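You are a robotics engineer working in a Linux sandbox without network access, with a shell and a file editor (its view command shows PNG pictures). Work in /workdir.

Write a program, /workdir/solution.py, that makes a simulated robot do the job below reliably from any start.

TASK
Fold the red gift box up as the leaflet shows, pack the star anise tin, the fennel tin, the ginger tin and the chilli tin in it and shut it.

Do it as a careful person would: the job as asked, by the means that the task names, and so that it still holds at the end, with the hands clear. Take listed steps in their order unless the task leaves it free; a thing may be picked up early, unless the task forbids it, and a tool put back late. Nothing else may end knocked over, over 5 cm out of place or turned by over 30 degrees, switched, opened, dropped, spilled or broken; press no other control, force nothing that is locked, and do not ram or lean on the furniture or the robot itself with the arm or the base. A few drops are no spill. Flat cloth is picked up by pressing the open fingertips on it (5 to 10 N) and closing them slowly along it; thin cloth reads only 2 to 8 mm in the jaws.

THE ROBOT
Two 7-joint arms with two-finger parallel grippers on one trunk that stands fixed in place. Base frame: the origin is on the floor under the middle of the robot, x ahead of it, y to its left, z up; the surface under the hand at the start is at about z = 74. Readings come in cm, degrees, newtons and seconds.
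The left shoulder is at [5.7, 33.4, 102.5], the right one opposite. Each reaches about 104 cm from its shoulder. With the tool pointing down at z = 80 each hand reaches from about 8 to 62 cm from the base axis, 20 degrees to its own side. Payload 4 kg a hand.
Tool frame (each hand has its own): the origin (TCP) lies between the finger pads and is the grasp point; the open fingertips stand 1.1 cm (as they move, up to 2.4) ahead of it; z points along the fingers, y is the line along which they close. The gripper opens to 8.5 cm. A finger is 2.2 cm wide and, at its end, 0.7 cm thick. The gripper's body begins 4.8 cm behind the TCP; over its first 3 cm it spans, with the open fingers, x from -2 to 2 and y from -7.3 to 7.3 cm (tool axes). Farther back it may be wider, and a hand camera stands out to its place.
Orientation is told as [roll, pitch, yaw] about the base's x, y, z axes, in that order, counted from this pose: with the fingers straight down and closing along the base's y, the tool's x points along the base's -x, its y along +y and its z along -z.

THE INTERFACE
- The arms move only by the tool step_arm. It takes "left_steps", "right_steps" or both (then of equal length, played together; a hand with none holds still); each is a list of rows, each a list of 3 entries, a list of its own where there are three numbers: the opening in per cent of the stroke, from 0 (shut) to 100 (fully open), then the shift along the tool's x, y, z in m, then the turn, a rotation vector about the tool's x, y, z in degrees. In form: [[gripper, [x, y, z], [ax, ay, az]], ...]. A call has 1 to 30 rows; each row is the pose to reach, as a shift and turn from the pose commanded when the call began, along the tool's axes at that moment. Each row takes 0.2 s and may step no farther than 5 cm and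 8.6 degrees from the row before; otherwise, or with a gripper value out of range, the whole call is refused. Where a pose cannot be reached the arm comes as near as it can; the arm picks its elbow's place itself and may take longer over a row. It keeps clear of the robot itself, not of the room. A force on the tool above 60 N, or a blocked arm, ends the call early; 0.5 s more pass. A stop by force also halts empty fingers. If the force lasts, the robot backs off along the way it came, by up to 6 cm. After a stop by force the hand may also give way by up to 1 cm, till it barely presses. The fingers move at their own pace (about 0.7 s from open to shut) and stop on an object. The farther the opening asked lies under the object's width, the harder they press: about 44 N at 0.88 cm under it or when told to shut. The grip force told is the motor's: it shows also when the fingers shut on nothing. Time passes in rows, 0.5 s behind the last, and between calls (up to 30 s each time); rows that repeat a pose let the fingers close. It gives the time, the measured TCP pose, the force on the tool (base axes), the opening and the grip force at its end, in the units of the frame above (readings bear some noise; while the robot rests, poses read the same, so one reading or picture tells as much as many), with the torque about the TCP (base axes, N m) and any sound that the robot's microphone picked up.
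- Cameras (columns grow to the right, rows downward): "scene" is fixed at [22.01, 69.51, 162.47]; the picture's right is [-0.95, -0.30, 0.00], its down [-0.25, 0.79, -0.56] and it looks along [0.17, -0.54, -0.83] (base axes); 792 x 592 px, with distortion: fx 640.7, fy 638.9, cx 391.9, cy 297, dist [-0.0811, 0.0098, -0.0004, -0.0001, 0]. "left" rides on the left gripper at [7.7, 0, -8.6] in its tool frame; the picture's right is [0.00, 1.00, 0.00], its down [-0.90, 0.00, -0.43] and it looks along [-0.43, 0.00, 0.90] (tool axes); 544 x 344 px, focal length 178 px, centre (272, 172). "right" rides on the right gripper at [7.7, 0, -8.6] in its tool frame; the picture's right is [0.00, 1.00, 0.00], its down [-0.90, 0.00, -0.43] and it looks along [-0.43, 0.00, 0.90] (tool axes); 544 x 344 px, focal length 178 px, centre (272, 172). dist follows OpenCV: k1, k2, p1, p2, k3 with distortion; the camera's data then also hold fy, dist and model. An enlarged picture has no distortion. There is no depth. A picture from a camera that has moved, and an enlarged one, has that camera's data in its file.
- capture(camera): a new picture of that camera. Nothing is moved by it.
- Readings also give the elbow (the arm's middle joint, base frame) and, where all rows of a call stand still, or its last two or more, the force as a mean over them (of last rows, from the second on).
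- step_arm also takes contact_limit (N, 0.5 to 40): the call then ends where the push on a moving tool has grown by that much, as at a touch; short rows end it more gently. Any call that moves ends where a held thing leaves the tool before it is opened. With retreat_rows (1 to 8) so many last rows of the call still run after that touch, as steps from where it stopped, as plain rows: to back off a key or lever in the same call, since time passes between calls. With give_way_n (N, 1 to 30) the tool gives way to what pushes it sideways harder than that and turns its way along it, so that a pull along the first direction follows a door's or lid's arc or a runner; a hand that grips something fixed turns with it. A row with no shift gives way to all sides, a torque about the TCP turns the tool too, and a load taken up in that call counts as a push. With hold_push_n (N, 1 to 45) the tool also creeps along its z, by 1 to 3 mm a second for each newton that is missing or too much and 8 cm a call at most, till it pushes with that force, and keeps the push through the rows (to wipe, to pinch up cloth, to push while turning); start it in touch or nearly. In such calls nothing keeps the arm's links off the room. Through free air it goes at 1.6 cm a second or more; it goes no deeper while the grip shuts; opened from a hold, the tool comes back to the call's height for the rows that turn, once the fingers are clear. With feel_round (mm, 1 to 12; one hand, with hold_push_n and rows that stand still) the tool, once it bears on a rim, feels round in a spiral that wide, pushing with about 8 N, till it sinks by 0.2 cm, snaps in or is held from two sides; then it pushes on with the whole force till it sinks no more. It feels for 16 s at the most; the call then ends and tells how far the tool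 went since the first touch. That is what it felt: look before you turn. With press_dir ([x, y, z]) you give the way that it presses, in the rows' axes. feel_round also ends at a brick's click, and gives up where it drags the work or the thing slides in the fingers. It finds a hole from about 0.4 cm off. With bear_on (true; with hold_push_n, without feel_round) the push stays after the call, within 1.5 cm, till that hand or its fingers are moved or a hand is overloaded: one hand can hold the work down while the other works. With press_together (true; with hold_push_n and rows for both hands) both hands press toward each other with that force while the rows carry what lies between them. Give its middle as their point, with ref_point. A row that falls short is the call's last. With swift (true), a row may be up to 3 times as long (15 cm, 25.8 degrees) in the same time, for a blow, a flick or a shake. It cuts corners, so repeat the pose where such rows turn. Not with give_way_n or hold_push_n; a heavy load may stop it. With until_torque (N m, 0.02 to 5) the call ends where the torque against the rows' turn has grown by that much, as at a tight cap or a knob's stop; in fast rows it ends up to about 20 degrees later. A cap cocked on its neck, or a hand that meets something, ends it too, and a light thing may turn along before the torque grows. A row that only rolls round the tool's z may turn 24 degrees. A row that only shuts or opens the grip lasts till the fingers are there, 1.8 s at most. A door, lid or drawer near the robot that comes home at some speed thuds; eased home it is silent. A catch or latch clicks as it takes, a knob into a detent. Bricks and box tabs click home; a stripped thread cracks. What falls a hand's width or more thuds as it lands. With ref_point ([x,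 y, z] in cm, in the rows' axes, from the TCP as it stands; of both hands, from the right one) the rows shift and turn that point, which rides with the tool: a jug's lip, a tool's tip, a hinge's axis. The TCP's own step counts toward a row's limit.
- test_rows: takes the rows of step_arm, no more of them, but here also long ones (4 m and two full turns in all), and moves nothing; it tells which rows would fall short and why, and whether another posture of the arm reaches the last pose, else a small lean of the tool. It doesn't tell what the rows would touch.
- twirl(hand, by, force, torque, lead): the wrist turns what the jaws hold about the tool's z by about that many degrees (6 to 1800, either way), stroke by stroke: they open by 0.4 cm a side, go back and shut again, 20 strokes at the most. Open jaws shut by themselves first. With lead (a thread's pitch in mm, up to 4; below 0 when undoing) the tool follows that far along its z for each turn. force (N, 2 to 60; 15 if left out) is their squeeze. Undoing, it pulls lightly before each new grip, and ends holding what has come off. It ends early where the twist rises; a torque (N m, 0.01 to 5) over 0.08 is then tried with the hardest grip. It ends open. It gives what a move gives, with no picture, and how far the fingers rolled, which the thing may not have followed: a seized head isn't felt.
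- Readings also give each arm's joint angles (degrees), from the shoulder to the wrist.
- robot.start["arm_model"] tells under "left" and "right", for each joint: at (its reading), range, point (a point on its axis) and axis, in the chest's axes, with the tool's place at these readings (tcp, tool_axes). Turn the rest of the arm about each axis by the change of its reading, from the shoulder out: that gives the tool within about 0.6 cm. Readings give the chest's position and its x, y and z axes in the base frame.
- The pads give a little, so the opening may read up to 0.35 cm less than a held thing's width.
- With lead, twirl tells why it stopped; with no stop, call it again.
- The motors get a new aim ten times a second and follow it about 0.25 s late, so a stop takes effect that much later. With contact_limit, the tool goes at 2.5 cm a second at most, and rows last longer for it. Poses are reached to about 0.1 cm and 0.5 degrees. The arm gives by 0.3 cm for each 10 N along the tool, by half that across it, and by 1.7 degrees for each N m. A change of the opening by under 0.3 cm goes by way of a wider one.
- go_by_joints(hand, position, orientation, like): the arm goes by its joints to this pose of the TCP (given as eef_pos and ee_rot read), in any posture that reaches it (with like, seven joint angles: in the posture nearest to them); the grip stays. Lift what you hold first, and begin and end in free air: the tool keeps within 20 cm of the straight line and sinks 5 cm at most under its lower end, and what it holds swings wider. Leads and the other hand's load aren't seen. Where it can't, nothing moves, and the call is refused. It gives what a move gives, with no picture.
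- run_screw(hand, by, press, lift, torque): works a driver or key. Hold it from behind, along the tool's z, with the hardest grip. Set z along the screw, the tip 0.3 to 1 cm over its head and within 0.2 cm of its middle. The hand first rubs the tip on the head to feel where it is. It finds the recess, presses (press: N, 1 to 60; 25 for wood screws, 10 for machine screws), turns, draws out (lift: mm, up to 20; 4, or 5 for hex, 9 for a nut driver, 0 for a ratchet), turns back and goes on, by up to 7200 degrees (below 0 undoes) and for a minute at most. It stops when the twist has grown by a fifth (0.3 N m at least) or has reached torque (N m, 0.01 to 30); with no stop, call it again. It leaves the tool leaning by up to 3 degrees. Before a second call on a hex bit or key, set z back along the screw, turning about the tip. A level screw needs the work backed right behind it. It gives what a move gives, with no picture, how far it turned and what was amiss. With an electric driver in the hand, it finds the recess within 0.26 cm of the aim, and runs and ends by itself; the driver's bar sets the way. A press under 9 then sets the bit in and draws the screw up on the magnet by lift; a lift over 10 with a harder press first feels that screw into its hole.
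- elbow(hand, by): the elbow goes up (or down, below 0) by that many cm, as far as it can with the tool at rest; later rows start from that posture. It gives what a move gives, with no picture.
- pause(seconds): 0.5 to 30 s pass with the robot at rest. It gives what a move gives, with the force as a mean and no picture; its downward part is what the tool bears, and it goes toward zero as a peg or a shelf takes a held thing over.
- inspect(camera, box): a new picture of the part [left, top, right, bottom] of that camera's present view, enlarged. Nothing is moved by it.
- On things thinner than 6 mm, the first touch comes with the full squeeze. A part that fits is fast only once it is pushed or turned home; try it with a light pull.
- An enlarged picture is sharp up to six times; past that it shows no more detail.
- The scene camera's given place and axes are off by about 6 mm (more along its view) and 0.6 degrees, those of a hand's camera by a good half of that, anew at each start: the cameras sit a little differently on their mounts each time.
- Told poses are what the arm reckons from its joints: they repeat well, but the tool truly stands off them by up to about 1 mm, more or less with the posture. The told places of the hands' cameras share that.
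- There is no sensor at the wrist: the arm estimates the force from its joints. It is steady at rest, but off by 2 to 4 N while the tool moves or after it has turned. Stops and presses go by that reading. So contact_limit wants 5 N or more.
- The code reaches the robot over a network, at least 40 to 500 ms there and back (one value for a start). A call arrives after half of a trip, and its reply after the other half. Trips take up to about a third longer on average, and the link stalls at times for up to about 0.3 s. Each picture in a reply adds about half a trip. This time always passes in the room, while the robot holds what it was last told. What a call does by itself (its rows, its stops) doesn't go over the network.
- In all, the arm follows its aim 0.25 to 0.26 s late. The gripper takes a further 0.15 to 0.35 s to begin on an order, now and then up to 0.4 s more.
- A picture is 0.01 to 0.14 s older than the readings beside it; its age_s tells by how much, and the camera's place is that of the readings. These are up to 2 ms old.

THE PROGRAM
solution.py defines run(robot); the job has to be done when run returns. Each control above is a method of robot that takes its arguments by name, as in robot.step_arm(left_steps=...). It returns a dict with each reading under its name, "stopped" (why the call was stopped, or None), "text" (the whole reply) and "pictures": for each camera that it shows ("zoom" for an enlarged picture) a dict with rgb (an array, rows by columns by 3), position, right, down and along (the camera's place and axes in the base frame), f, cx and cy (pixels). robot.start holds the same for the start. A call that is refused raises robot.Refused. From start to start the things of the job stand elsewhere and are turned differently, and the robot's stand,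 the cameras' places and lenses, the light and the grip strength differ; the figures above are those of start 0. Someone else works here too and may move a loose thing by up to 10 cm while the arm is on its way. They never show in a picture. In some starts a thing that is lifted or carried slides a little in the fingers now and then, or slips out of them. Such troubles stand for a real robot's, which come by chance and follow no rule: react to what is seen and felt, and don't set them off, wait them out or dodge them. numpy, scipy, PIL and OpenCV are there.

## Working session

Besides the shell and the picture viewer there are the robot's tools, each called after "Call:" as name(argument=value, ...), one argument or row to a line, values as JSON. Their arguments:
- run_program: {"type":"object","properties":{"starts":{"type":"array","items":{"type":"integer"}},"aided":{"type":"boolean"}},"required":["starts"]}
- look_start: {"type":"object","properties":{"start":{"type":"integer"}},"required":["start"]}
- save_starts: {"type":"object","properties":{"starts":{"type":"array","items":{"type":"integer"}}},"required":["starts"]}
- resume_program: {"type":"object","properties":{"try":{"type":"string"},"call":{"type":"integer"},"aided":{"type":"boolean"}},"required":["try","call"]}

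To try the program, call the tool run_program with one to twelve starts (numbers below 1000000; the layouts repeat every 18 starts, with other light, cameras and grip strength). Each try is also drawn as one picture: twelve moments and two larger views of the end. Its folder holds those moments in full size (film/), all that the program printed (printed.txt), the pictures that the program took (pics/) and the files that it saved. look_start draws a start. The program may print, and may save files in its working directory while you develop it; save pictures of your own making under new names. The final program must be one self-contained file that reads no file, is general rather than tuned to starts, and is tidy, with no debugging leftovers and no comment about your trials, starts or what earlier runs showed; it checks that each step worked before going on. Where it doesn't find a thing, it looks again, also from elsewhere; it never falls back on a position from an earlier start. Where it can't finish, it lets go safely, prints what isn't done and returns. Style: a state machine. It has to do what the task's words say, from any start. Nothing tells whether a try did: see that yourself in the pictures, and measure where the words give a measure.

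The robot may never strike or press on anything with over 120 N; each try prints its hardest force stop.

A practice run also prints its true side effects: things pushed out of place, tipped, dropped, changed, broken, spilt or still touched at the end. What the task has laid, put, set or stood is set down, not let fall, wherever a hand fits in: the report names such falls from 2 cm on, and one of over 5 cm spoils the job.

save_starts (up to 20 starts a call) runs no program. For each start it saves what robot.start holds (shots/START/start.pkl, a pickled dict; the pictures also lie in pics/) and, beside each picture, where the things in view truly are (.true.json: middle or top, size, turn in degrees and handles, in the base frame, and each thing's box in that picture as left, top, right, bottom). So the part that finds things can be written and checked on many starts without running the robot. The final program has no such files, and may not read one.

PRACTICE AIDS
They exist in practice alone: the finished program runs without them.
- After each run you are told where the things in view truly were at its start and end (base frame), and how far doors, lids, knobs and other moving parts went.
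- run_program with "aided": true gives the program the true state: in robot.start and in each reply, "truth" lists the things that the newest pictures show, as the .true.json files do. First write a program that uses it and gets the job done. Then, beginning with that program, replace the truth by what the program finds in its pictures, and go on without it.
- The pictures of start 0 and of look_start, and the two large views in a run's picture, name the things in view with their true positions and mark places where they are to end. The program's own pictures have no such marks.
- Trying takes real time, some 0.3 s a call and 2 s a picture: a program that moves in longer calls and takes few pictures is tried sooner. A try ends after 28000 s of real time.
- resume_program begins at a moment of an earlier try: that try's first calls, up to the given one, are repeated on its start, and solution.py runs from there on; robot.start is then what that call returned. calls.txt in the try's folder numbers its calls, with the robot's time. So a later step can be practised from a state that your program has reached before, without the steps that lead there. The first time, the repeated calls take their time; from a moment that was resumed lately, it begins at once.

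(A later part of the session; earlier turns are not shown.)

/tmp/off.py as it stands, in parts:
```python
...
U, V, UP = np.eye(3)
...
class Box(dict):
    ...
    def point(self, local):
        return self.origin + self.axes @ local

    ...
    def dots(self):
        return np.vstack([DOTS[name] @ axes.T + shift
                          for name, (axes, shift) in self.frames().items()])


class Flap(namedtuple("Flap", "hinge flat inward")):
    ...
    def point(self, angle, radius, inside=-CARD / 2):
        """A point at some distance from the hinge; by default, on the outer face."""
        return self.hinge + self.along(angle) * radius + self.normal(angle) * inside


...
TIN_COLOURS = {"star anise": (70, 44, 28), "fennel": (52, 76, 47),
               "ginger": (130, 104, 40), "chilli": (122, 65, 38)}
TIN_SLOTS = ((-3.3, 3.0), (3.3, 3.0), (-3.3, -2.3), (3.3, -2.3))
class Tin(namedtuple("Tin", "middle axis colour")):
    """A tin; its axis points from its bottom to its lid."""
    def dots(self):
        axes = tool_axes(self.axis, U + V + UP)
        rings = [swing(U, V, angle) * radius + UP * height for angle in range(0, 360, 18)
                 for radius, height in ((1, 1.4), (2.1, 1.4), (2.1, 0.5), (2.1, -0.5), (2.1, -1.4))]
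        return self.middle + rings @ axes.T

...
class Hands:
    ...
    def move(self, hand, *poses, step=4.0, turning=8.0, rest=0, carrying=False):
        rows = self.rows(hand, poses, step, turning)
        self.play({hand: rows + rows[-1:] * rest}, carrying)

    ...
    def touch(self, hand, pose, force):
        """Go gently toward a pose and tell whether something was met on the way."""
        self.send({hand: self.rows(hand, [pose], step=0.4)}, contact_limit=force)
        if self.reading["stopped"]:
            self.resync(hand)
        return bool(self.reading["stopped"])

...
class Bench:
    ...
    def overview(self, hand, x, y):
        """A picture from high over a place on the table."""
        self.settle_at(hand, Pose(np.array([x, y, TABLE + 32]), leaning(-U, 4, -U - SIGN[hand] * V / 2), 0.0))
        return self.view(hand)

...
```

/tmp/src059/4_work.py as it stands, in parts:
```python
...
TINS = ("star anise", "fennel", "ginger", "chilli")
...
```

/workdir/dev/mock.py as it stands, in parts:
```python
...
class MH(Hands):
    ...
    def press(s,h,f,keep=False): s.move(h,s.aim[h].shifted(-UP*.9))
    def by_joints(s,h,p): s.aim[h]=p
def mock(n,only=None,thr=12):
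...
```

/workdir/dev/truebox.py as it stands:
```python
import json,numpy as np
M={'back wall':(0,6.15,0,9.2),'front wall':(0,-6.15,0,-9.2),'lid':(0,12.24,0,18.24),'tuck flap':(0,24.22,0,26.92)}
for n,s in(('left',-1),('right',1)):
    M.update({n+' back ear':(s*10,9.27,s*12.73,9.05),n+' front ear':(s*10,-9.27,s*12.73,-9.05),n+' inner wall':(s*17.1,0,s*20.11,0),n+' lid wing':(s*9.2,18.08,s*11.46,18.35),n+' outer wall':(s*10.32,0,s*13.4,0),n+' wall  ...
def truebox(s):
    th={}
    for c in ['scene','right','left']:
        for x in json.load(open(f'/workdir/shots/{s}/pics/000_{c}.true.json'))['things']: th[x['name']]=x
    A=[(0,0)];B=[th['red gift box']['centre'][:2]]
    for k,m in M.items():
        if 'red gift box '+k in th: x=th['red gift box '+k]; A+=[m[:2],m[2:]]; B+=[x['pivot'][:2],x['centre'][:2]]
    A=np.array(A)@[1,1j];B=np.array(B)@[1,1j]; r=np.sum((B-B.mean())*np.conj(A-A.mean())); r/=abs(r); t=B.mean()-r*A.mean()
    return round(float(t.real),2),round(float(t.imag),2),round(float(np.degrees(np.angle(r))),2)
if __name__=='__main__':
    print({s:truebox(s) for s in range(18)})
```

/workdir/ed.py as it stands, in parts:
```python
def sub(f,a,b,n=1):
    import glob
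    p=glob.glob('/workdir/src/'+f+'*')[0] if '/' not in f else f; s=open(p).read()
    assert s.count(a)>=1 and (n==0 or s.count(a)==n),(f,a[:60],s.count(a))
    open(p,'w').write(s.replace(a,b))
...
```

```bash
cd /workdir && cat src/5_steps.py
```

```text
# ---------------------------------------------------------------- the steps

def edge_lift(box, flap, length, squeeze, camera, angles):
    """Upright fingers that press on a flap's free edge, carry it up and push it over."""
    axes = tool_axes(-UP, camera)
    return [box.pose(flap.point(angle, length - squeeze, -0.25) + flap.flat * HALF_FINGER, axes)
            for angle in angles]


def over_edge(box, flap, length, camera, angle=0):
    return edge_lift(box, flap, length, -0.8, camera, [angle])[0].shifted(UP * 5)


def ear_pinch(box, side, wall_angle, ear_angle, grasp, opening=0.0):
    """Fingers round a back ear; the grasp is (radius, height, slope, camera sign)."""
    radius, height, slope, camera = grasp
    ear = ear_flap(side, "back", wall_angle, height)
    wall = wall_flap("back").along(wall_angle)
    axes = tool_axes(-swing(ear.along(ear_angle), wall, slope), camera * wall)
    return box.pose(ear.point(ear_angle, radius, 0), axes, opening)


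class Folder(Bench):
    """The steps of the job. Card springs back, so each crease is bent well past its angle."""

    def ease(self, paths):
        """How well the arms can follow their paths and keep clear of each other."""
        arms = self.hands.arms
        poses = {hand: paths.get(hand) or [self.station(hand, self.box)] for hand in HANDS}
        balls = [[join(pose.balls(), arms[hand].balls(pose)) for pose in poses[hand]] for hand in HANDS]
        room = min(gap(left, right) for left, right in product(*balls))
        return min(27 + room, 7 * room + 3,
                   *(arms[hand].ease(pose) for hand in paths for pose in paths[hand]))

    def share_out(self, path_at, v):
        """Choose a hand and a line for a path, and how the other hand holds the card on that line."""
        rated = []
        for hand, u, camera in product(HANDS, (-6, 0, 6), (V - U, V + U)):
            arm = self.hands.arms[OTHER[hand]]
            home = unit(self.box.local(arm.points[0]) * (1, 1, 0))
            for toward in (home, V):
                holder = self.box.pose(np.array([u, v, 0.5]), leaning(toward, 12, camera))
                rating = min(self.ease({hand: path_at(u), OTHER[hand]: [holder]}), arm.posture(holder)[5] + 10)
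                rated.append((rating - abs(u) / 3, hand, u, holder))
        return max(rated, key=first_item)[1:]

    def meet_edge(self, hand, flap, length, camera, squeeze, force=0, angle=0):
        """Come down beside a flap and press on its edge; gives the squeeze it took."""
        def at(squeeze):
            return edge_lift(self.box, flap, length, squeeze, camera, [angle])[0]

        self.hands.move(hand, at(-0.8).shifted(UP * 0.7), step=2)
        self.hands.move(hand, at(-0.7), at(squeeze), step=0.3, rest=2)
        while force and squeeze < 1.5:
            missing = force - self.hands.force(hand) @ self.box.axes @ flap.flat
            if missing < 2:
                break
            squeeze += min(0.5, 0.045 * missing)
            self.hands.move(hand, at(squeeze), step=0.2, rest=2)
        return squeeze

    def front_push(self, u, angles):
        """Fingers that push the front wall over from outside."""
        leans = np.interp(angles, (50, 100), (0, 20))
        return [self.box.pose(wall_flap("front", u).point(angle, 5) + swing(-V, -UP, lean) * HALF_FINGER,
                              leaning(-V, lean, -V)) for angle, lean in zip(angles, leans)]

    def lift_front_wall(self):
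        """One hand holds the base; the other lifts the wall off the table by its edge."""
        box, hands, first = self.box, self.hands, self.box["front"] * (self.box["front"] > 6)

        def hover(u):
            return over_edge(box, wall_flap("front", u), WALL, -V, first)

        hand, u, holder = self.share_out(lambda u: [hover(u), *self.front_push(u, (60, 100))], 2)
        wall, bend = wall_flap("front", u), self.front_push(u, span(56, 105, 7))
        self.approach((OTHER[hand], holder.shifted(UP * 5)), (hand, hover(u)))
        self.expected = {"front": 50}
        self.hold(OTHER[hand], holder, 38)
        squeeze = self.meet_edge(hand, wall, WALL, -V, 0.4, force=0 if first else 18, angle=first)
        hands.move(hand, *edge_lift(box, wall, WALL, squeeze, -V, span(first + 3, 50, 4)))
        hands.move(hand, *bend, step=0.7, rest=2)
        hands.move(hand, *bend[::-1], over_edge(box, wall, WALL, -V), hover(u).shifted(UP * 6), step=1.5)
        hands.move(OTHER[hand], holder.shifted(UP * 10))

    def crease_front_wall(self):
        """Bend the lifted wall far over and keep it there a while, so that it stays upright."""
        box, hands = self.box, self.hands
        hand, u, holder = self.share_out(lambda u: self.front_push(u, (40, 178)), 10.5)
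        bend = self.front_push(u, span(56, 178, 7))
        beside = bend[0].shifted(box.axes @ -V * 3.5)
        self.approach((OTHER[hand], holder.shifted(UP * 5)), (hand, beside.shifted(UP * 5)))
        self.expected = {"front": 90, "left front ear": -42, "right front ear": -42}
        self.hold(OTHER[hand], holder, 33)
        hands.move(hand, beside, *bend, step=0.7, rest=2)
        self.robot.pause(seconds=15)
        hands.move(hand, *bend[::-1], bend[0].shifted(UP * 7), step=1.5)
        hands.move(OTHER[hand], holder.shifted(UP * 10))

    def slide(self, x, y):
        """Pinch the front wall and slide the box to a place where it faces the robot."""
        box, hands = self.box, self.hands
        goal = {"x": x, "y": y, "yaw": box["yaw"] + wrap(FACING - box["yaw"])}

        def footprint(stage):
            dots = stage.dots()
            return dots[dots[:, 2] < TABLE + 1]

        # On the way the card keeps off the far and the right side, where other things stand.
        ends = np.vstack([footprint(box), footprint(box.but(goal))])
        far = max(self.far_limit, footprint(box.but(goal))[:, 0].max())
        stages = [box]
        for share in np.linspace(0, 1, 13):
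            stage = box.but({name: box[name] + share * (goal[name] - box[name]) for name in goal})
            stage["x"] -= max(0, footprint(stage)[:, 0].max() - far)
            stage["y"] += max(0, ends[:, 1].min() - footprint(stage)[:, 1].min())
            stages.append(stage)

        def plan(hand, u, camera):
            wall = wall_flap("front", u)
            axes = tool_axes(-wall.along(box["front"]), camera * U)
            path = [stage.pose(wall.point(box["front"], 3.75, 0), axes) for stage in stages]
            return self.ease({hand: path[::4] + path[-1:]}), hand, path

        _, hand, path = max((plan(*choice) for choice in product(HANDS, (-4, 4), (-1, 1))),
                            key=first_item)
        aside = max(stages, key=lambda stage: SIGN[hand] * stage["y"])
        self.approach((OTHER[hand], self.station(OTHER[hand], aside).shifted(SIGN[hand] * V * 4)),
                      (hand, path[0].opened(4.2).backed(6), path[len(path) // 2]))
        hands.move(hand, path[0].opened(4.2).backed(-0.15), step=1.5)
        self.pinch(hand, "the front wall")
        self.expected = goal
        hands.move(hand, *path, step=0.8, turning=3)
        hands.grip(hand, 4.2)
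        hands.move(hand, hands.aim[hand].backed(8))
        self.box = stages[-1]

    def lift_back_ear(self):
        """Stand the left back ear up, so that it makes a handle for the back wall."""
        box, ear = self.box, ear_flap("left", "back", 0, 2.5)
        holder = box.pose(np.array([6, 8.65, 0.6]), leaning(U, 35, -U))
        lift = edge_lift(box, ear, EAR, 0.4, U, span(3, 50, 4))
        bend = edge_lift(box, ear, EAR, 1.5, U, span(56, 94, 7))
        self.approach(("right", holder.shifted(UP * 5)), ("left", over_edge(box, ear, EAR, U)))
        self.expected = {"left back ear": 45}
        self.hold("right", holder, 35)
        self.meet_edge("left", ear, EAR, U, 0.4)
        self.hands.move("left", *lift, *bend, step=0.7, rest=2)
        away = bend[0].shifted(box.axes @ (-2, 0, 1))
        self.hands.move("left", away, away.shifted(UP * 7), step=1.5)
        self.hands.move("right", holder.shifted(UP * 10))

    def raise_back_wall(self):
        """Pinch the raised ear and roll the back wall, with the lid, up and over by it."""
        box, hands = self.box, self.hands
        first_wall, first_ear = box["back"], max(box["left back ear"], 40)

        def pinch(angle, opening=0.0, radius=2.3):
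            ear = np.interp(angle, (first_wall, 90, 160), (first_ear, 0, -35))
            pose = ear_pinch(box, "left", angle, ear, (radius, 2.3, 23, 1), opening)
            return pose.shifted(UP * np.interp(angle, (30, 90), (0, 0.15)))

        holder = box.pose(np.array([20, 0, CARD]), leaning(U, 10, -V))
        self.approach(("right", holder.shifted(UP * 5)), ("left", pinch(first_wall, 3.5, 9), pinch(70)))
        self.expected = {"back": 61, "left back ear": 0, "right back ear": -15, "right wing": 0}
        self.hold("right", holder, 30)
        hands.move("left", pinch(first_wall, 2.6), step=1)
        self.pinch("left", "the back ear")
        hands.move("left", *map(pinch, span(first_wall, 140, 6)), rest=2)
        hands.move("left", *map(pinch, span(140, 62, 7)))
        hands.grip("left", 2.6)
        hands.move("left", pinch(62, 2.6, 11))
        hands.move("right", holder.shifted(UP * 10))

    def fold_ear(self, side, end):
        """Push an ear in from the side while the other hand holds the far side panel."""
        box, out = self.box, SIGN[side] * U

        def push(angle):
            toward = swing(out, -SIGN[end] * V, np.interp(angle, (90, 150), (0, 70)))
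            axes = leaning(toward, np.interp(angle, (40, 110), (62, 18)), -out)
            corners = TIP_CORNERS @ axes.T
            ear = ear_flap(side, end, box[end], np.interp(angle, (40, 110), (2.4, 0.7)))
            along, normal = ear.along(max(angle, 0)), ear.normal(max(angle, 0))
            tip = (ear.point(angle, EAR, 0) - along * np.interp(angle, (0, 90), (1.9, 1.3))
                   - normal * (CARD / 2 + (corners @ normal).max()))
            tip[2] = max(tip[2], 0.6 - corners[:, 2].min())
            return box.pose(tip, axes)

        name = f"{side} {end} ear"
        first = min(box[name] - 28, 40)
        holder = box.pose(-19 * out + UP * CARD, tool_axes(-UP, -V - U))
        self.approach((OTHER[side], holder.shifted(UP * 5)), (side, push(first).backed(6), push(90)))
        self.expected = {name: 84}
        self.hold(OTHER[side], holder, 25)
        self.hands.move(side, *map(push, span(first, 157, 7.5)), step=2, rest=4)
        self.hands.move(side, *map(push, span(157, 60, 7.5)), push(60).backed(9), step=2)
        self.hands.move(OTHER[side], holder.shifted(UP * 10))

    def side_finger(self, side, contact, lean, roll=0, opening=0.0, thickness=0.75):
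        """Fingers that lean outward and touch a point with their innermost corner."""
        out = SIGN[side] * U
        corner = swing(HALF_FINGER, opening / 2 + thickness, roll)
        return self.box.pose(contact + swing(out, -UP, lean) * corner,
                             leaning(out, lean, swing(-U, -V, roll)), opening)

    def fold_side_wall(self, side):
        """Raise the outer wall, roll the inner wall over the ears and click its tabs home."""
        box, hands, helper = self.box, self.hands, OTHER[side]
        out, line = SIGN[side] * U, -0.8 * V
        inner = Flap(line + out * 16.76 + UP * CARD / 2, out, UP)
        holder = box.pose(-3 * out + (0, -0.6, 0.6), leaning(-out, 33, out))
        self.approach((helper, holder.backed(6)), (side, over_edge(box, inner, 6.24, -U)))
        self.expected = {**dict.fromkeys(side_hinges(side), 90), "front": 88, "back": 88}
        self.hold(helper, holder, 35)
        if box[side + " outer"] < 5 and box[side + " top"] + box[side + " inner"] < 10:
            self.meet_edge(side, inner, 6.24, -U, 0.7)
            hands.move(side, *edge_lift(box, inner, 6.24, 0.75, -U, [1, 2, *span(4, 50, 4)]), rest=1)
            hands.move(side, *edge_lift(box, inner, 6.24, -2.3, -U, [48]), step=0.6)
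        self.raise_outer_wall(side, line)

        # The first wall only passes over the ears if the back wall is held upright meanwhile.
        if not self.locked:
            def pinch(angle, opening=0.0):
                ear = min(box[helper + " back ear"], 80)
                return ear_pinch(box, helper, angle, ear, (3.6, 2.8, 76, -1), opening)

            hands.move(helper, holder.backed(9))
            self.travel(helper, pinch(box["back"], 3.0).backed(7))
            hands.move(helper, pinch(box["back"], 3.0), step=1.5)
            self.pinch(helper, "the far back ear")
            hands.move(helper, *map(pinch, span(box["back"], 91, 4)), rest=1)
        self.roll_inner_wall(side, line)
        self.seat_tabs(side, line)
        if not self.locked:
            hands.grip(helper, 3.0)
        self.locked.add(side)
        self.box = box.but(self.expected)
        hands.move(helper, hands.aim[helper].backed(10))

    def raise_outer_wall(self, side, line):
        """Slip under the lifted edge, raise the whole side and bend its upper half inward."""
        out = SIGN[side] * U
        outer = Flap(line + out * SIDE_HINGE + UP * CARD / 2, out, UP)
        top = Flap(outer.point(90, WALL, 0), out, UP)
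        path = [self.side_finger(side, line + out * (SIDE_END + beyond) + UP * height, 10)
                for beyond, height in ((1.5, 4), (0.6, 0.45), (-0.25, 0.45))]
        for angle in (*range(3, 13), *span(13, 90, 5)):
            radius = np.interp(angle, (3, 7, 13), (12.4, 11.6, 8.8))
            lean = np.interp(angle, (3, 7, 13, 45, 90), (10, 32, 50, 50, 35))
            path.append(self.side_finger(side, outer.point(angle, radius), lean))
        for angle in span(90, 150, 4):
            contact = top.point(angle, np.interp(angle, (125, 150), (2, 2.8)),
                                np.interp(angle, (90, 120, 150), (-0.15, 0.6, 0)))
            path.append(self.side_finger(side, contact, np.interp(angle, (90, 150), (35, 5))))
        self.hands.move(side, *path, step=1, rest=1)

    def roll_inner_wall(self, side, line):
        """Push the inner wall over the ears, straddle the ridge and squeeze the wall together."""
        box, hands, out = self.box, self.hands, SIGN[side] * U
        ridge = Flap(line + out * EAR_HINGE + UP * 6.3, out, UP)

        def over(angle, radius, lean, opening=0.0, roll=90):
            contact = ridge.point(angle, radius, -np.interp(angle, (90, 180, 270), (0.47, 0.62, 0.5)))
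            return self.side_finger(side, contact, lean, roll, opening,
                                    np.interp(angle, (160, 200), (0.75, 0)))

        def squeeze(angle):
            radius = np.interp(angle, (205, 250), (4.3, 5.2))
            opening = np.interp(angle, (185, 215), (1.25, 0.65)) + swing(radius, 0.55, angle - 180)
            return over(angle, radius, np.interp(angle, (200, 250), (12, -3)), opening)

        hands.move(side, *(over(150, 2.8, 5, roll=roll) for roll in span(0, 90, 7.5)), rest=1)
        hands.move(side, *(over(*key) for key in np.linspace((150, 2.8, 5), (180, 2, -4), 7)),
                   *(over(angle, 2, -4) for angle in span(184, 200, 4)), rest=1)
        hands.move(side, *(over(*key) for key in np.linspace((200, 2, -4, 0), (180, 3.15, -8, 2.8), 8)),
                   *(over(*key) for key in np.linspace((180, 3.3, -8, 3.15), (180, 4.3, -8, 5.6), 8)),
                   rest=2)
        hands.move(side, over(185, 4.3, 12, 5.6), turning=3)
        hands.move(side, *map(squeeze, span(185, 225, 3.7)), rest=2)
        hands.move(side, *map(squeeze, span(225, 252, 2.5)), rest=2)

    def seat_tabs(self, side, line):
        """Rock the squeezed wall till its tabs click into their slots, and press it down."""
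        box, hands, out = self.box, self.hands, SIGN[side] * U
        above = box.pose(line + out * 9.95 + UP * 6.8, tool_axes(-UP, -V))
        for again in range(3):
            if again:
                hands.grip(side, 4.2)
                hands.move(side, above.shifted(-UP * 5.4).opened(4.2), step=1.5)
            opening = 0.0
            hands.grip(side, opening)
            for lean, height in ((5, 1.25), (-3, 1.1)) * 5:
                require(hands.width(side) > 0.7, "the inner wall got away from the fingers")
                if hands.clicks >= 2:
                    break
                if hands.squeeze(side) > 26:
                    opening = 0.58      # under a hard squeeze the layers cannot slide
                u = SIDE_HINGE + CARD / 2 - hands.width(side) / 2 + max(0, -lean) * 0.065
                hands.move(side, box.pose(line + out * u + UP * height, leaning(out, lean, -V), opening),
                           turning=2, rest=2)
            hands.grip(side, 4.2)
            hands.move(side, hands.aim[side].shifted(UP * 7))
            hands.grip(side, 0.0)
            hands.move(side, above)
            hands.press(side, 25, shifts=np.outer(np.sin(np.arange(1, 17) * np.pi / 4), box.axes @ out * 0.35))
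            hands.move(side, above.shifted(UP * 5))
            if hands.clicks >= 2:
                break
        require(hands.clicks, "the tabs did not click")
        hands.clicks = 0

    def base_holder(self, hand):
        out = SIGN[hand] * U
        return self.box.pose(np.array([0, -2.3, CARD]), leaning(out - 0.2 * V, 15, out / 2 - V if hand == "left" else -V))

    def fold_wing(self, side):
        """Push a wing round with one finger, then squeeze it against the lid."""
        box, out = self.box, SIGN[side] * U
        lid = lid_flap(box["back"], SIGN[side] * WING_HINGE)
        along, inward = lid.along(box["lid"]), lid.normal(box["lid"])
        axes = tool_axes(-swing(along, out, 60), along)
        corners = np.array([(x, np.sign(axes[:, 1] @ inward) * y, z) for x in (-HALF_FINGER, HALF_FINGER)
                            for y, z in ((0, 0), (0.75, 0), (1.3, -0.6))]) @ axes.T

        def push(angle):
            wing = Flap(lid.hinge + along * np.interp(angle, (50, 110), (5, 7.4)), out, inward)
            pad = (wing.point(angle, 3.6, -CARD / 2 - (corners @ wing.normal(angle)).max())
                   + inward * np.interp(angle, (0, 20, 50, 95), (0, 1.5, 1.2, 0)))
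            opening = (pad - lid.hinge) @ inward + np.interp(angle, (90, 125), (2, 0.2))
            opening = min(5.2, opening) if angle > 90 else 5.2
            return box.pose(pad - inward * opening / 2, axes, opening)

        first = min(box[side + " wing"] - 18, 50)
        holder = self.base_holder(OTHER[side])
        self.approach((OTHER[side], holder.backed(8)), (side, push(first).backed(7)))
        self.expected = {side + " wing": 89, "lid": box["lid"]}
        self.hold(OTHER[side], holder, 35)
        self.hands.move(side, *map(push, span(first, 165, 6)), step=2, rest=5)
        self.hands.move(side, *map(push, span(165, 70, 8)), push(70).backed(7))
        self.hands.move(OTHER[side], holder.backed(9))

    def crease_tuck(self):
        """Pinch the tuck flap and bend it forward while bending the lid back."""
        box, hands = self.box, self.hands

        def pinch(lid_angle, angle, opening=0.0):
            tuck = tuck_flap(lid_flap(box["back"], 1), lid_angle)
            wrist = swing(U, tuck.along(angle), 65)
            axes = tool_axes(-wrist, np.cross(wrist, tuck.normal(angle)))
            return box.pose(tuck.point(angle, 1.5, 0), axes, opening)

        now, bent, relaxed = (box["lid"], box["tuck"]), (-55, 115), (-27, 57)
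        holder = self.base_holder("left")
        self.approach(("left", holder.backed(8)), ("right", pinch(*now, 5.0).backed(7)))
        self.expected = {"back": 85, "lid": -16, "tuck": 53}
        self.hold("left", holder, 35)
        hands.move("right", pinch(*now, 5.0), step=2)
        self.pinch("right", "the tuck flap")
        hands.move("right", *(pinch(*key) for key in np.linspace(now, bent, 20)), rest=4)
        hands.move("right", *(pinch(*key) for key in np.linspace(bent, relaxed, 10)))
        hands.grip("right", 4.2)
        hands.move("right", hands.aim["right"].backed(8))
        hands.move("left", holder.backed(8))

    def seek_tin(self, name):
        """Find a tin, by its colour, among those that are not packed yet."""
        names = [each for each in TIN_COLOURS if each not in self.packed]
        strays = [tin for tin in self.boxed_tins
                  if not any(self.on_slot(tin, slot) for slot in self.packed.values())]
        views = []
        for view in self.tin_searches():
            views.append(view)
            tins = self.loose_tins + strays
            unlike = cdist(np.diff([TIN_COLOURS[each] for each in names]),
                           np.diff(np.reshape([tin.colour for tin in tins], (-1, 3))), "sqeuclidean")
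            named = {names[i]: tins[k] for i, k in zip(*linear_sum_assignment(unlike))}
            for each in names:
                fallen = each not in named and views[1:] and find_fallen_tin(
                    views[-2:], WORK_AREA, 45, TIN_COLOURS[each])
                if fallen and all(fallen.distance(tin.middle) > 3 for tin in self.loose_tins + self.boxed_tins):
                    named[each] = fallen
                    self.loose_tins.append(fallen)
            if len(named) == len(names) or (name in named and views[1:]):
                return named[name]
        raise Trouble(f"the {name} tin is not to be seen")

    def tin_grasp(self, middle, spin=0):
        return Pose(middle + UP * 1.55, self.box.axes @ turn(UP, spin) @ leaning(-V, 10, -V), 6.0)

    def pick_tin(self, tin):
        """Grip a tin where there is room for the fingers, following it if it is moved meanwhile."""
        hands, arm = self.hands, self.hands.arms["right"]
        roll = arm.posture(self.tin_grasp(self.box.origin))[6]

        def room(grasp):
            things = self.things(but=tin)
            return min(gap(grasp.shifted(UP * height).balls(), things) for height in range(4))

        def handiness(grasp):
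            return 60 * min(room(grasp), 1) + min(arm.ease(grasp), 15) - abs(arm.posture(grasp)[6] - roll) / 20

        for _ in range(4):
            aimed, standing = tin, tin.axis is UP
            if standing:
                grasp = max((self.tin_grasp(tin.middle, spin) for spin in range(0, 360, 10)), key=handiness)
            else:
                grasp = Pose(tin.middle + UP * 0.9, tool_axes(-UP, tin.axis), 6.0)
            self.travel("right", grasp.shifted(UP * 7))
            views = [self.view("right", tin.middle + 9 * np.array([U, V, -U, -V]))]
            if standing:
                self.note_tins(views, tin.middle, 12)
            else:
                self.loose_tins = [other for other in self.loose_tins if other is not tin]
                self.loose_tins += filter(None, [find_fallen_tin(views, tin.middle, 5, tin.colour)])
            tin = min(self.loose_tins + self.boxed_tins, key=lambda each: each.distance(aimed.middle), default=None)
            require(tin and tin.distance(aimed.middle) < 3.5, "the tin is no longer where it was")
            if tin.distance(aimed.middle) < 0.7:
                break
        grasp = grasp.shifted(tin.middle - aimed.middle)
        require(room(grasp) > -0.1, "there is no room for the fingers beside the tin")
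        hands.move("right", grasp.shifted(UP * 4.5))
        require(not hands.touch("right", grasp, 9), "the fingers met something beside the tin")
        require(4.1 < hands.grip("right", 3.0) < 4.9, "the fingers missed the tin")
        self.loose_tins, self.boxed_tins = ([other for other in tins if other is not tin]
                                            for tins in (self.loose_tins, self.boxed_tins))
        hands.move("right", hands.aim["right"].shifted(UP * 7.5), step=2.5, carrying=True)

    def set_tin_down(self, over, put):
        """Carry the held tin to a pose over its place, lower it till it stands and let it go."""
        hands = self.hands
        self.travel("right", over.opened(3.0))
        require(hands.width("right") > 4.1, "the tin slipped out of the fingers")
        hands.move("right", *(put.shifted(UP * height).opened(3.0) for height in (4.5, 1.8)),
                   step=2, carrying=True)
        hands.touch("right", put.opened(3.0).shifted(-UP * 0.25), 6)
        require(hands.width("right") > 4.1, "the tin slipped out of the fingers")
        hands.grip("right", 5.3)
        hands.move("right", put.shifted(UP * 4.5).opened(5.3), over.opened(5.3), step=2)

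    def stand_tin_up(self):
        """Tilt a tin that was picked up lying, and let it settle on its bottom on the tray."""
        things, arm = self.things(), self.hands.arms["right"]
        puts = [Pose(spot + UP * 0.95, leaning(toward, 60, -toward), 5.3).backed(0.9) for spot in self.tray_spots
                for toward in (swing(V, -U, angle) for angle in range(0, 181, 30))]
        put = max(puts, key=lambda pose: min(10 * gap(pose.balls(), things), arm.ease(pose)))
        self.set_tin_down(put.shifted(UP * 7), put)

    def pack_tin(self, name):
        """Pick a tin up and set it down on a free slot in the box; a fallen one is stood up first."""
        tin = self.seek_tin(name)
        slots = [slot for slot in TIN_SLOTS
                 if not any(self.on_slot(other, slot, 4.7) for other in self.boxed_tins if other is not tin)]
        require(slots, "there is no free place in the box")
        self.pick_tin(tin)
        if tin.axis is not UP:
            self.stand_tin_up()
            return
        (u, v), height = slots[0], CARD + TIN_HEIGHT / 2
        self.set_tin_down(self.tin_grasp(self.box.point((u, -2.3, height + 7.5))),
                          self.tin_grasp(self.box.point((u, v, height))))
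        self.packed[name] = slots[0]

    def shut_lid(self):
        """Push the lid over, squeeze the tuck flap behind the front wall and press the lid home."""
        box, hands = self.box, self.hands
        lid = lid_flap(90, -1)

        def push(angle):
            axes = leaning(V, 10, -U)
            corners = TIP_CORNERS @ axes.T
            corner = corners[np.argmax(corners @ lid.normal(angle))] * (0, 1, 1)
            return box.pose(lid.point(angle, LID - 1.5) - corner, axes)

        def between(rear, way, opening):
            return box.pose(rear + way * opening / 2, tool_axes(np.cross(U, way), -U), opening)

        def straddle(lid_angle, tuck_angle, behind, ahead):
            rear = lid.point(lid_angle, LID - behind)
            way = tuck_flap(lid, lid_angle).point(tuck_angle, ahead) - rear
            return between(rear, unit(way), np.linalg.norm(way))

        first = min(box["back"] + box["lid"] - 105, 45)
        holder = box.pose(np.array([10.6, -1, 6.3]), leaning(U, 25, U))
        self.approach(("right", holder.backed(5)), ("left", push(first).shifted(UP * 7)))
        self.expected = {"lid": 90, "tuck": 90}
        self.hold("right", holder, 25)
        hands.move("left", *map(push, span(first, 55, 5)), step=2)
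        hands.move("left", between(lid.point(55, LID), swing(-V, UP, 5), 0.0),
                   *(straddle(55, 58, 1.5 * f, 2.5 * f) for f in span(0.1, 1, 0.1)), step=0.4, rest=2)
        keys = np.array([(55, 58, 1.5, 2.5), (52, 82, 3, 3.4), (52, 112, 4.5, 3.6),
                         (62, 112, 4.5, 3.4), (71, 108, 4.5, 3.1)])
        hands.move("left", *(straddle(*key) for a, b in zip(keys, keys[1:])
                             for key in np.linspace(a, b, 8)), rest=1)
        down = [between(lid.point(angle, LID - 4.5), -V, 7.0) for angle in span(72, 92, 3)]
        hands.move("left", *down, turning=3, rest=2)
        hands.move("left", down[-1].shifted(UP * 12))
        hands.move("right", holder.backed(8))

    def press_lid(self):
        """Press down a lid that stands ajar with its flap already tucked in."""
        down = self.box.pose(np.array([0, -3, WALL]), leaning(-U, 10, -V))
        self.approach(("left", down.shifted(UP * 7)))
        self.expected = {"lid": 90}
        self.hands.touch("left", down, 12)
        self.hands.move("left", down.shifted(UP * 9))
```

```bash
cd /workdir && cat dev/mock.py dev/shim.py dev/offlib.py mk.sh off.sh ed.py lg.py
```

```text
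# kinematic mock: reports reach margins and clearances per step
def layout(s):
    th={}
    for t in(s,s+18):
        for c in('scene','right','left'):
            for x in json.load(open(f'/workdir/shots/{t}/pics/000_{c}.true.json'))['things']: th[x['name']]=x
    return th
class Mock:
    Refused=KeyError
    def __init__(s,n): s.start=pickle.load(open(f'/workdir/shots/{n}/start.pkl','rb'))
    def pause(s,**k): pass
class MH(Hands):
    log=None
    def measured(s,h): return s.aim[h] if hasattr(s,'aim') else super().measured(h)
    q7={'left':0,'right':0}
    def joints(s,h):
        q=s.arms[h].posture(s.aim[h]); q[6]=s.q7[h]+wrap(q[6]-s.q7[h]); return q
    def force(s,h): return np.array([0,0,50.])
    def send(s,paths,**o):
        s.clicks+=.3
        for h,P in paths.items():
            for p in P: s.log.append((h,p,s.aim[OTHER[h]]))
            for p in P[::8]+P[-1:]: s.aim[h]=p; s.q7={**s.q7,h:s.joints(h)[6]}
            s.aim[h]=P[-1]; w=P[-1].opening; s.reading[h+'_grip_width']=4.5 if w==3 else max(w,1)
    def press(s,h,f,keep=False): s.move(h,s.aim[h].shifted(-UP*.9))
    def by_joints(s,h,p): s.aim[h]=p
def mock(n,only=None,thr=12):
    global find_tins
    r=Mock(n); j=Job(r); j.hands=H=MH(r); th=layout(n); j.box=Box.flat(*truebox(n)); H.log=[]
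    j.loose_tins=[Tin(np.array(th[k+' tin']['centre'])+UP*1.5,None) for k in TINS]; j.far_limit=j.box.dots()[:,0].max()-2
    T=np.array([t.top for t in j.loose_tins]); c=T.mean(0); a=unit(T[1]-T[0]); b=np.cross(UP,a); g=np.linspace(-8.25,8.25,17)
    obs={'tray':np.array([c*(1,1,0)+(0,0,75.2)+a*x+b*y for x in g for y in g])}
    sx,sy,_=th['red t-shirt']['centre']; obs['tub']=np.array([(sx-11+x,sy+18-y,z) for x in range(30) for y in range(29) if x*y==0 for z in(78,82.5)])
    def approach(*P):
        for m in P: j.travel(*m)
        H.mark=len(H.log)
    j.approach=approach; j.pinch=lambda h,w:H.grip(h,0.); j.view=lambda *a:None; j.locate_tins=lambda v:j.overview('right',42,-28); j.next_tin=lambda:j.loose_tins[0]
    find_tins=lambda *a,**k:j.loose_tins[:1]
    j.stand_back()
    for _ in range(30):
        due=j.steps_due()
        if not due: break
        st,*a=due[0]; H.log=[]; msg=''; tins=list(j.loose_tins)
        if only and st not in only and st is not State.SLIDE: return
        try: j.actions[st](*a); j.box=j.box.but(j.expected); j.expected={}; j.stand_back()
        except Trouble as e: print(n,st.name,a,'TROUBLE',e); return
        if st is State.TIN: j.packed_tins.append(Tin(j.box.point((*TIN_SLOTS[len(j.packed_tins)],3.5)),None))
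        L=H.log[::4]
        for h in HANDS:
            P=[p for k,p,_ in L if k==h]; A=H.arms[h]
            if P:
                q7=np.unwrap([A.posture(p)[6] for p in P],period=360)
                if np.abs(q7).max()>178: msg+=f' {h} q7 {q7.min():.0f}..{q7.max():.0f}'
                A.low[6],A.high[6]=-300,300; e=[A.ease(p) for p in P]; i=int(np.argmin(e)); A.low[6],A.high[6]=-175,175
                if e[i]<thr: msg+=f' {h} ease {e[i]:.0f} @{i}/{len(P)} q{H.arms[h].posture(P[i]).round().astype(int).tolist()}'
        if st is not State.TIN and tins: obs['tins']=np.array([t.top+swing(U,V,x)*2.3 for t in tins for x in range(0,360,30)])
        else: obs.pop('tins',0)
        B=[p.balls() for _,p,_ in L]
        for k,Q in obs.items():
            d=min(gap(b,(Q,0)) for b in B)
            if d<2 and not(k=='tray' and st is State.TIN): msg+=f' {k} {d:.1f}'
        d=min(gap(b,o.balls()) for b,(_,_,o) in zip(B,L))
        if d<.8: msg+=f' hands {d:.1f}'
        if msg: print(n,st.name,a,len(H.log),msg)


# ===== dev shim =====
import pickle, builtins, time, traceback
np.set_printoptions(precision=2,suppress=True,linewidth=200)
_log=open('log.txt','w'); _rec=[]; _th={}; _J=[]; _n=[0]; STOP_AFTER=None; MAX_TROUBLE=4
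def print(*a):
    builtins.print(*a,file=_log,flush=True)
    if str(a[0]).startswith(('Trying','Giving','The box is')):
        builtins.print(str(a[0])[:150]); _rec.append({'trouble':a})
        if sum('trouble' in r for r in _rec)>MAX_TROUBLE: raise SystemExit
def _tn(k):
    return 'red gift box '+{'front':'front wall','back':'back wall','tuck':'tuck flap'}.get(k,k).replace('outer','outer wall').replace('inner','inner wall').replace(' top',' wall top').replace('wing','lid wing')
def _ab(k): return ''.join(w[0] for w in k.split()) if ' ' in k else k[0].upper()
def _truth():
    t={k:_th[_tn(k)]['now'] for k in HINGES if _tn(k) in _th}
    if 'red gift box' in _th:
        x=_th['red gift box']; t.update(x=x['centre'][0],y=x['centre'][1],yaw=x['yaw'])
        for k,o in(('back',0),('lid',0),('front',180),('left outer',90),('right outer',-90)):
            if _tn(k) in _th: a=_th[_tn(k)]['axis']; t['yaw']=x['yaw']+float(np.clip(wrap(np.degrees(np.arctan2(a[1],a[0]))-o-x['yaw']),-.5,.5)); break
    return t
def _ts(): return ' '.join(f"{k if k in PLACE else _ab(k)}={v:.{1 if k in PLACE else 0}f}" for k,v in _truth().items() if abs(v)>2 and not(_J and any(k in side_hinges(s) for s in _J[0].locked)))
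def _tins(): return {k[:2]:(*x['centre'],x['tilt']) for k,x in _th.items() if k.endswith(' tin')}
class Spy:
    def __init__(s,r): s.r=r; s.start=r.start; s.Refused=r.Refused
    def __getattr__(s,name):
        def call(**k):
            _n[0]+=1; r=getattr(s.r,name)(**k); t=r.get('truth',[]); t=t['things'] if isinstance(t,dict) else t
            if name not in('capture','inspect'): _th.clear()
            _th.update({x['name']:x for x in t})
            if name in('step_arm','go_by_joints'):
                h=k.get('hand') or ('left' if 'left_steps' in k else 'right'); fs=[f for f in traceback.extract_stack() if f.name not in('call','send','play','move','travel','grip','by_joints')][-1]
                print('  .',_n[0],name[0],h[0],fs.name,fs.lineno,'F',np.round(r[h+'_force']).astype(int),'w',r[h+'_grip_width'],r[h+'_grip_force'],_ts(),_tins() if 'tin' in fs.name else '','q',np.round(r[h+'_joint angles']).astype(int).tolist())
                for l in r['text'].split('\n'):
                    if not l.startswith(('left_','right_','time_s','chest','stops so','hardest press')) and 'joints allow' not in l: print('  !',_n[0],fs.name,l[:200])
            return r
        return call
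_view=Bench.view
def view(s,hand,points=None):
    v=_view(s,hand,points); v.meta=dict(hand=hand,n=_n[0],place=v.told_place,f=v.focal,poses=[tuple(s.hands.measured(h)) for h in HANDS]); return v
Bench.view=view
def _state(s): return dict(box=s.box and dict(s.box),expected=dict(s.expected),locked=set(s.locked),mounts={h:m.tolist() for h,m in s.mounts.items()},far_limit=s.far_limit and float(s.far_limit),packed=dict(s.packed),tray_spots=np.array(s.tray_spots).tolist(),**{k:[[np.asarray(x).tolist() for x in t] for t in getattr(s,k)] for k in('loose_tins','boxed_tins')})
def _note(kind,views,**k): _rec.append(dict(kind=kind,n=_n[0],views=[v.meta for v in views],state=_state(_J[0]),truth=_truth(),tins=_tins(),**k))
_refine=refine
def refine(views,box,spreads,*a,**k):
    b,sh=_refine(views,box,spreads,*a,**k); t=_truth(); kind=traceback.extract_stack()[-2].name; _note(kind,views,got=dict(b)); m=sum(v.missing(b) for v in views)
    print(' ',kind,_n[0],f'share {sh:.2f} miss {m[0]:.0f}/{m[1]:.0f} err',np.array([b[k]-t.get(k,np.nan) for k in PLACE]),' '.join(f'{_ab(k)}:{b[k]:.0f}/{t[k]:.0f}' for k in HINGES if k in t and abs(b[k]-t[k])>2.5 and kind!='approach'),'|',_ts() if kind=='finish' else '',(np.array(a[0]).ravel(),round(b['z'],2)) if a else '')
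    return b,sh
_ft=find_tins
def find_tins(views,*a,**k):
    T=_ft(views,*a,**k); P=np.array(list(_tins().values())).reshape(-1,4); _note('tins',views,args=a)
    print('  tins',_n[0],len(T),cdist([t.middle[:2] for t in T],P[:,:2]).min(1) if len(P) and T else ''); return T
def run(robot,state=None,n0=0):
    if state: robot.start['arm_model']=state.pop('arm_model'); robot.start.update({'chest position':[0,0,102.47],'chest axes':np.eye(3)}); _n[0]=n0
    j=Job(Spy(robot)); _J.append(j); t0=time.time()
    if state:
        j.__dict__.update(state); j.box=Box(j.box); j.mounts={h:np.array(m) for h,m in j.mounts.items()}
        j.loose_tins,j.boxed_tins=([Tin(np.array(t[0]),UP if t[1][2] else np.array(t[1]),t[2]) for t in T] for T in(j.loose_tins,j.boxed_tins)); j.tray_spots=list(np.array(j.tray_spots))
        for h in HANDS:
            if j.hands.aim[h].opening<.1: j.hands.aim[h]=j.hands.aim[h].opened(0.)
    def wrapd(st,f):
        def g(*a):
            if st is not State.LOOK:
                print('STEP',st.name,*a,'call',_n[0],'t',j.hands.reading['time_s']); _rec.append(dict(kind='step',step=st.name,args=a,n=_n[0],state=_state(j)))
                if st.name==STOP_AFTER: raise SystemExit
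            f(*a)
        return g
    j.actions={st:wrapd(st,f) for st,f in j.actions.items()}
    try: j.run()
    except SystemExit: pass
    finally: print('END',_ts(),_tins(),'real',round(time.time()-t0),'cpu',round(time.process_time())); pickle.dump(_rec,open('rec.pkl','wb'))
import sys,json,glob,pickle,time; sys.path[:0]=['/workdir','/workdir/dev']
from rect import load
from truebox import truebox
from PIL import Image
np.set_printoptions(precision=2,suppress=True,linewidth=200)
def own(pic,opening):
    z=.9026*np.array(pic['along'])-.4305*np.array(pic['down']); y=np.array(pic['right']); R=np.stack([np.cross(y,z),y,z],1)
    return Pose(pic['position']-R@CAMERA_PLACE,R,opening)
def overlay(v,box=None,tins=()):
    im=(255*np.clip(v.rgb/255,0,1)**.7).astype(np.uint8); im[v.clear<.5]=im[v.clear<.5]//2+np.array([0,0,60],np.uint8)
    if box is not None:
        L=v.draw(box); e=(L!=np.roll(L,1,0))|(L!=np.roll(L,1,1)); im[e]=im[e]//2+np.array([0,127,127],np.uint8)
    for t in tins:
        for p in v.project(t.dots())[0]: cv2.circle(im,tuple(np.round(p).astype(int).tolist()),0,(0,255,0))
    return im
def tile(ims,n=3,scale=1):
    ims=ims+[ims[0]*0]*(-len(ims)%n); im=np.vstack([np.hstack(ims[i:i+n]) for i in range(0,len(ims),n)]); Image.fromarray(cv2.resize(im,None,fx=scale,fy=scale,interpolation=cv2.INTER_AREA)).save('/tmp/a.png')
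def recs(run): return pickle.load(open(f'/workdir/runs/{run}/rec.pkl','rb'))
_pj={}
def views_of(run,r):
    if run not in _pj:
        fs=sorted((f for f in glob.glob(f'/workdir/runs/{run}/pics/*.png') if '/000_' not in f),key=lambda f:int(f.split('/')[-1].split('_')[0]))
        ns=[int(l.split()[0]) for l in open(f'/workdir/runs/{run}/calls.txt') if l.split()[-1] in('capture','inspect')]
        _pj[run]=dict(zip(ns[::-1],fs[::-1]))
    M={h:np.array(m) for h,m in r['state']['mounts'].items()}; out=[]
    for m in r['views']:
        p=load(_pj[run][m['n']][:-4]); assert np.abs(np.array(p['position'])-m['place']).max()<.1
        out.append(View(p,M[m['hand']],map(np.concatenate,zip(*(Pose(*q).balls() for q in m['poses'])))))
    return out
def job_of(r):
    j=Job.__new__(Job); j.__dict__.update(r['state']); j.box=j.box and Box(j.box)
    return j
def ab(k): return ''.join(w[0] for w in k.split()) if ' ' in k else k[0].upper()
def errs(b,t,thr=2.5): return str(np.array([b[k]-t.get(k,np.nan) for k in PLACE]))+' '+' '.join(f'{ab(k)}:{b[k]:.0f}/{t[k]:.0f}' for k in HINGES if k in t and abs(b[k]-t[k])>thr)
#!/bin/bash
# ./mk.sh [shim files...] : solution.py = src parts + given files (use - for stdin)
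cd /workdir; cat src/[1-9]_*.py "$@" > solution.py
#!/bin/bash
cd /workdir; cat src/[1-9]_*.py dev/offlib.py "$@" - > /tmp/off.py; python3 /tmp/off.py
def sub(f,a,b,n=1):
    import glob
    p=glob.glob('/workdir/src/'+f+'*')[0] if '/' not in f else f; s=open(p).read()
    assert s.count(a)>=1 and (n==0 or s.count(a)==n),(f,a[:60],s.count(a))
    open(p,'w').write(s.replace(a,b))
def cut(f,a,z,b):
    "replace from a up to (not including) z"
    import glob
    p=glob.glob('/workdir/src/'+f+'*')[0] if '/' not in f else f; s=open(p).read()
    assert s.count(a)==1,(f,a[:60],s.count(a)); i=s.index(a); k=s.index(z,i+1)
    open(p,'w').write(s[:i]+b+s[k:])
#!/usr/bin/env python3
"lg.py run 'STEP regex' [line regex] [max lines]: compact log lines of matching steps"
import sys,re
run,step=sys.argv[1:3]; pat=sys.argv[3] if len(sys.argv)>3 else ''; mx=int(sys.argv[4]) if len(sys.argv)>4 else 60; on=False; n=0
for l in open(f'/workdir/runs/{run}/log.txt'):
    if l.startswith('STEP'): on=bool(re.search(step,l))
    if on and (re.search(pat,l) or l.startswith(('STEP','Trying'))) and 'settle_at' not in l:
        l=re.sub(r' q \[.*','',l.rstrip()); l=re.sub(r' +',' ',l); l=re.sub(r'(\w{5})\w+ \d+ F',r'\1',l); print(l[:150]); n+=1
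        if n>=mx: break
```

```bash
cd /workdir && python3 - <<'E'
from ed import *
f='/workdir/dev/mock.py'
sub(f,"j.loose_tins=[Tin(np.array(th[k+' tin']['centre'])+UP*1.5,None) for k in TINS]; j.far_limit=j.box.dots()[:,0].max()-2",
"j.loose_tins=[Tin(np.array(th[k+' tin']['centre']),UP,c) for k,c in TIN_COLOURS.items()]; j.far_limit=j.box.dots()[:,0].max()-2; j.tray_spots=[t.middle for t in j.loose_tins]")
sub(f,"T=np.array([t.top for t in j.loose_tins])","T=np.array([t.middle for t in j.loose_tins])")
sub(f,"j.locate_tins=lambda v:j.overview('right',42,-28); j.next_tin=lambda:j.loose_tins[0]\n    find_tins=lambda *a,**k:j.loose_tins[:1]","j.note_tins=lambda *a:None")
sub(f,"j.packed_tins.append(Tin(j.box.point((*TIN_SLOTS[len(j.packed_tins)],3.5)),None))","j.boxed_tins.append(Tin(j.box.point((*TIN_SLOTS[len(j.boxed_tins)],1.9)),UP,None))")
sub(f,"t.top+swing","t.middle+UP*1.6+swing")
sub(f,"def press(s,h,f,keep=False)","def press(s,h,f,keep=False,shifts=())")
sub(f,"    def by_joints(s,h,p)","    def touch(s,h,p,f): s.move(h,p); return False\n    def by_joints(s,h,p)")
E
nproc; for n in $(seq 0 17); do echo $n; done | xargs -P 4 -I{} bash -c 'cat src/[1-9]_*.py dev/offlib.py dev/mock.py > /tmp/m{}.py; echo "t=time.process_time(); mock({},[State.FRONT_EDGE,State.FRONT_WALL]); print({},\"cpu\",round(time.process_time()-t))" >> /tmp/m{}.py; python3 /tmp/m{}.py' 2>&1 | cut -c1-220
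```

```text
2
2 cpu 2
0 cpu 3
1 cpu 3
4 FRONT_EDGE [] 156  left ease 6 @15/25 q[-2, 26, -12, 139, -124, 4, -31]
4 FRONT_WALL [] 145  left ease 7 @8/21 q[-12, 29, -26, 138, -52, -5, -102]
4 cpu 3
6 FRONT_EDGE [] 159  right ease 7 @15/26 q[82, 47, 1, 84, 26, 49, 80]
6 FRONT_WALL [] 168  right ease 7 @14/22 q[82, 47, 1, 85, 26, 48, 80]
6 cpu 3
5 cpu 4
3 FRONT_EDGE [] 209  hands 0.4
3 cpu 8
7 cpu 3
10 cpu 2
8 cpu 3
9 cpu 3
11 FRONT_EDGE [] 132  right q7 148..179
11 SLIDE [36, 28] 232  left ease 5 @22/32 q[20, 23, 0, 140, 0, 17, 70] right q7 -175..179
11 cpu 2
12 cpu 3
14 FRONT_EDGE [] 159  right ease 12 @15/26 q[79, 47, 1, 85, 25, 51, 73]
14 cpu 3
13 SLIDE [38, 28] 106  left ease 8 @14/20 q[20, 24, 0, 137, 0, 19, -110]
13 cpu 3
15 cpu 4
17 cpu 3
16 FRONT_WALL [] 181  right ease 11 @22/25 q[78, 18, 0, 104, 6, 27, 75]
16 cpu 3
```

```bash
cd /workdir && for n in 0 6 7 13; do echo $n; done | xargs -P 2 -I{} bash -c 'cat src/[1-9]_*.py dev/offlib.py dev/mock.py > /tmp/m{}.py; echo "t=time.process_time(); mock({}); print({},\"cpu\",round(time.process_time()-t))" >> /tmp/m{}.py; python3 /tmp/m{}.py' 2>&1 | cut -c1-220
```

```text
0 BACK_WALL [] 151  left q7 -105..218
0 EAR ['right', 'front'] 125  right q7 47..191
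0 EAR ['right', 'back'] 117  tub 1.9
0 SIDE_WALL ['left'] 244  left q7 -193..-23
0 LID [] 211  left ease 11 @22/33 q[36, 21, 3, 134, 50, 13, -172]
0 cpu 18
6 FRONT_EDGE [] 159  right ease 7 @15/26 q[82, 47, 1, 84, 26, 49, 80]
6 FRONT_WALL [] 168  right ease 7 @14/22 q[82, 47, 1, 85, 26, 48, 80]
6 BACK_WALL [] 151  left q7 -104..222
6 EAR ['right', 'front'] 125  right q7 45..189
6 EAR ['right', 'back'] 117  tub 1.6
6 SIDE_WALL ['right'] 326  tins 1.9
6 SIDE_WALL ['left'] 244  left q7 -190..-23
6 LID [] 211  left ease 11 @22/33 q[36, 21, 3, 134, 51, 13, -172]
6 cpu 18
7 BACK_WALL [] 151  left q7 -105..221
7 EAR ['right', 'front'] 125  right q7 47..191
7 SIDE_WALL ['left'] 244  left q7 -193..-23
7 LID [] 211  left ease 11 @22/33 q[36, 21, 3, 134, 51, 13, -172]
7 cpu 15
13 SLIDE [38, 28] 106  left ease 8 @14/20 q[20, 24, 0, 137, 0, 19, -110]
13 BACK_WALL [] 151  left q7 -105..217
13 EAR ['right', 'front'] 125  right q7 47..191
13 SIDE_WALL ['left'] 244  left q7 -193..-23
13 LID [] 211  left ease 11 @22/33 q[36, 21, 3, 134, 51, 13, -172]
13 cpu 18
```

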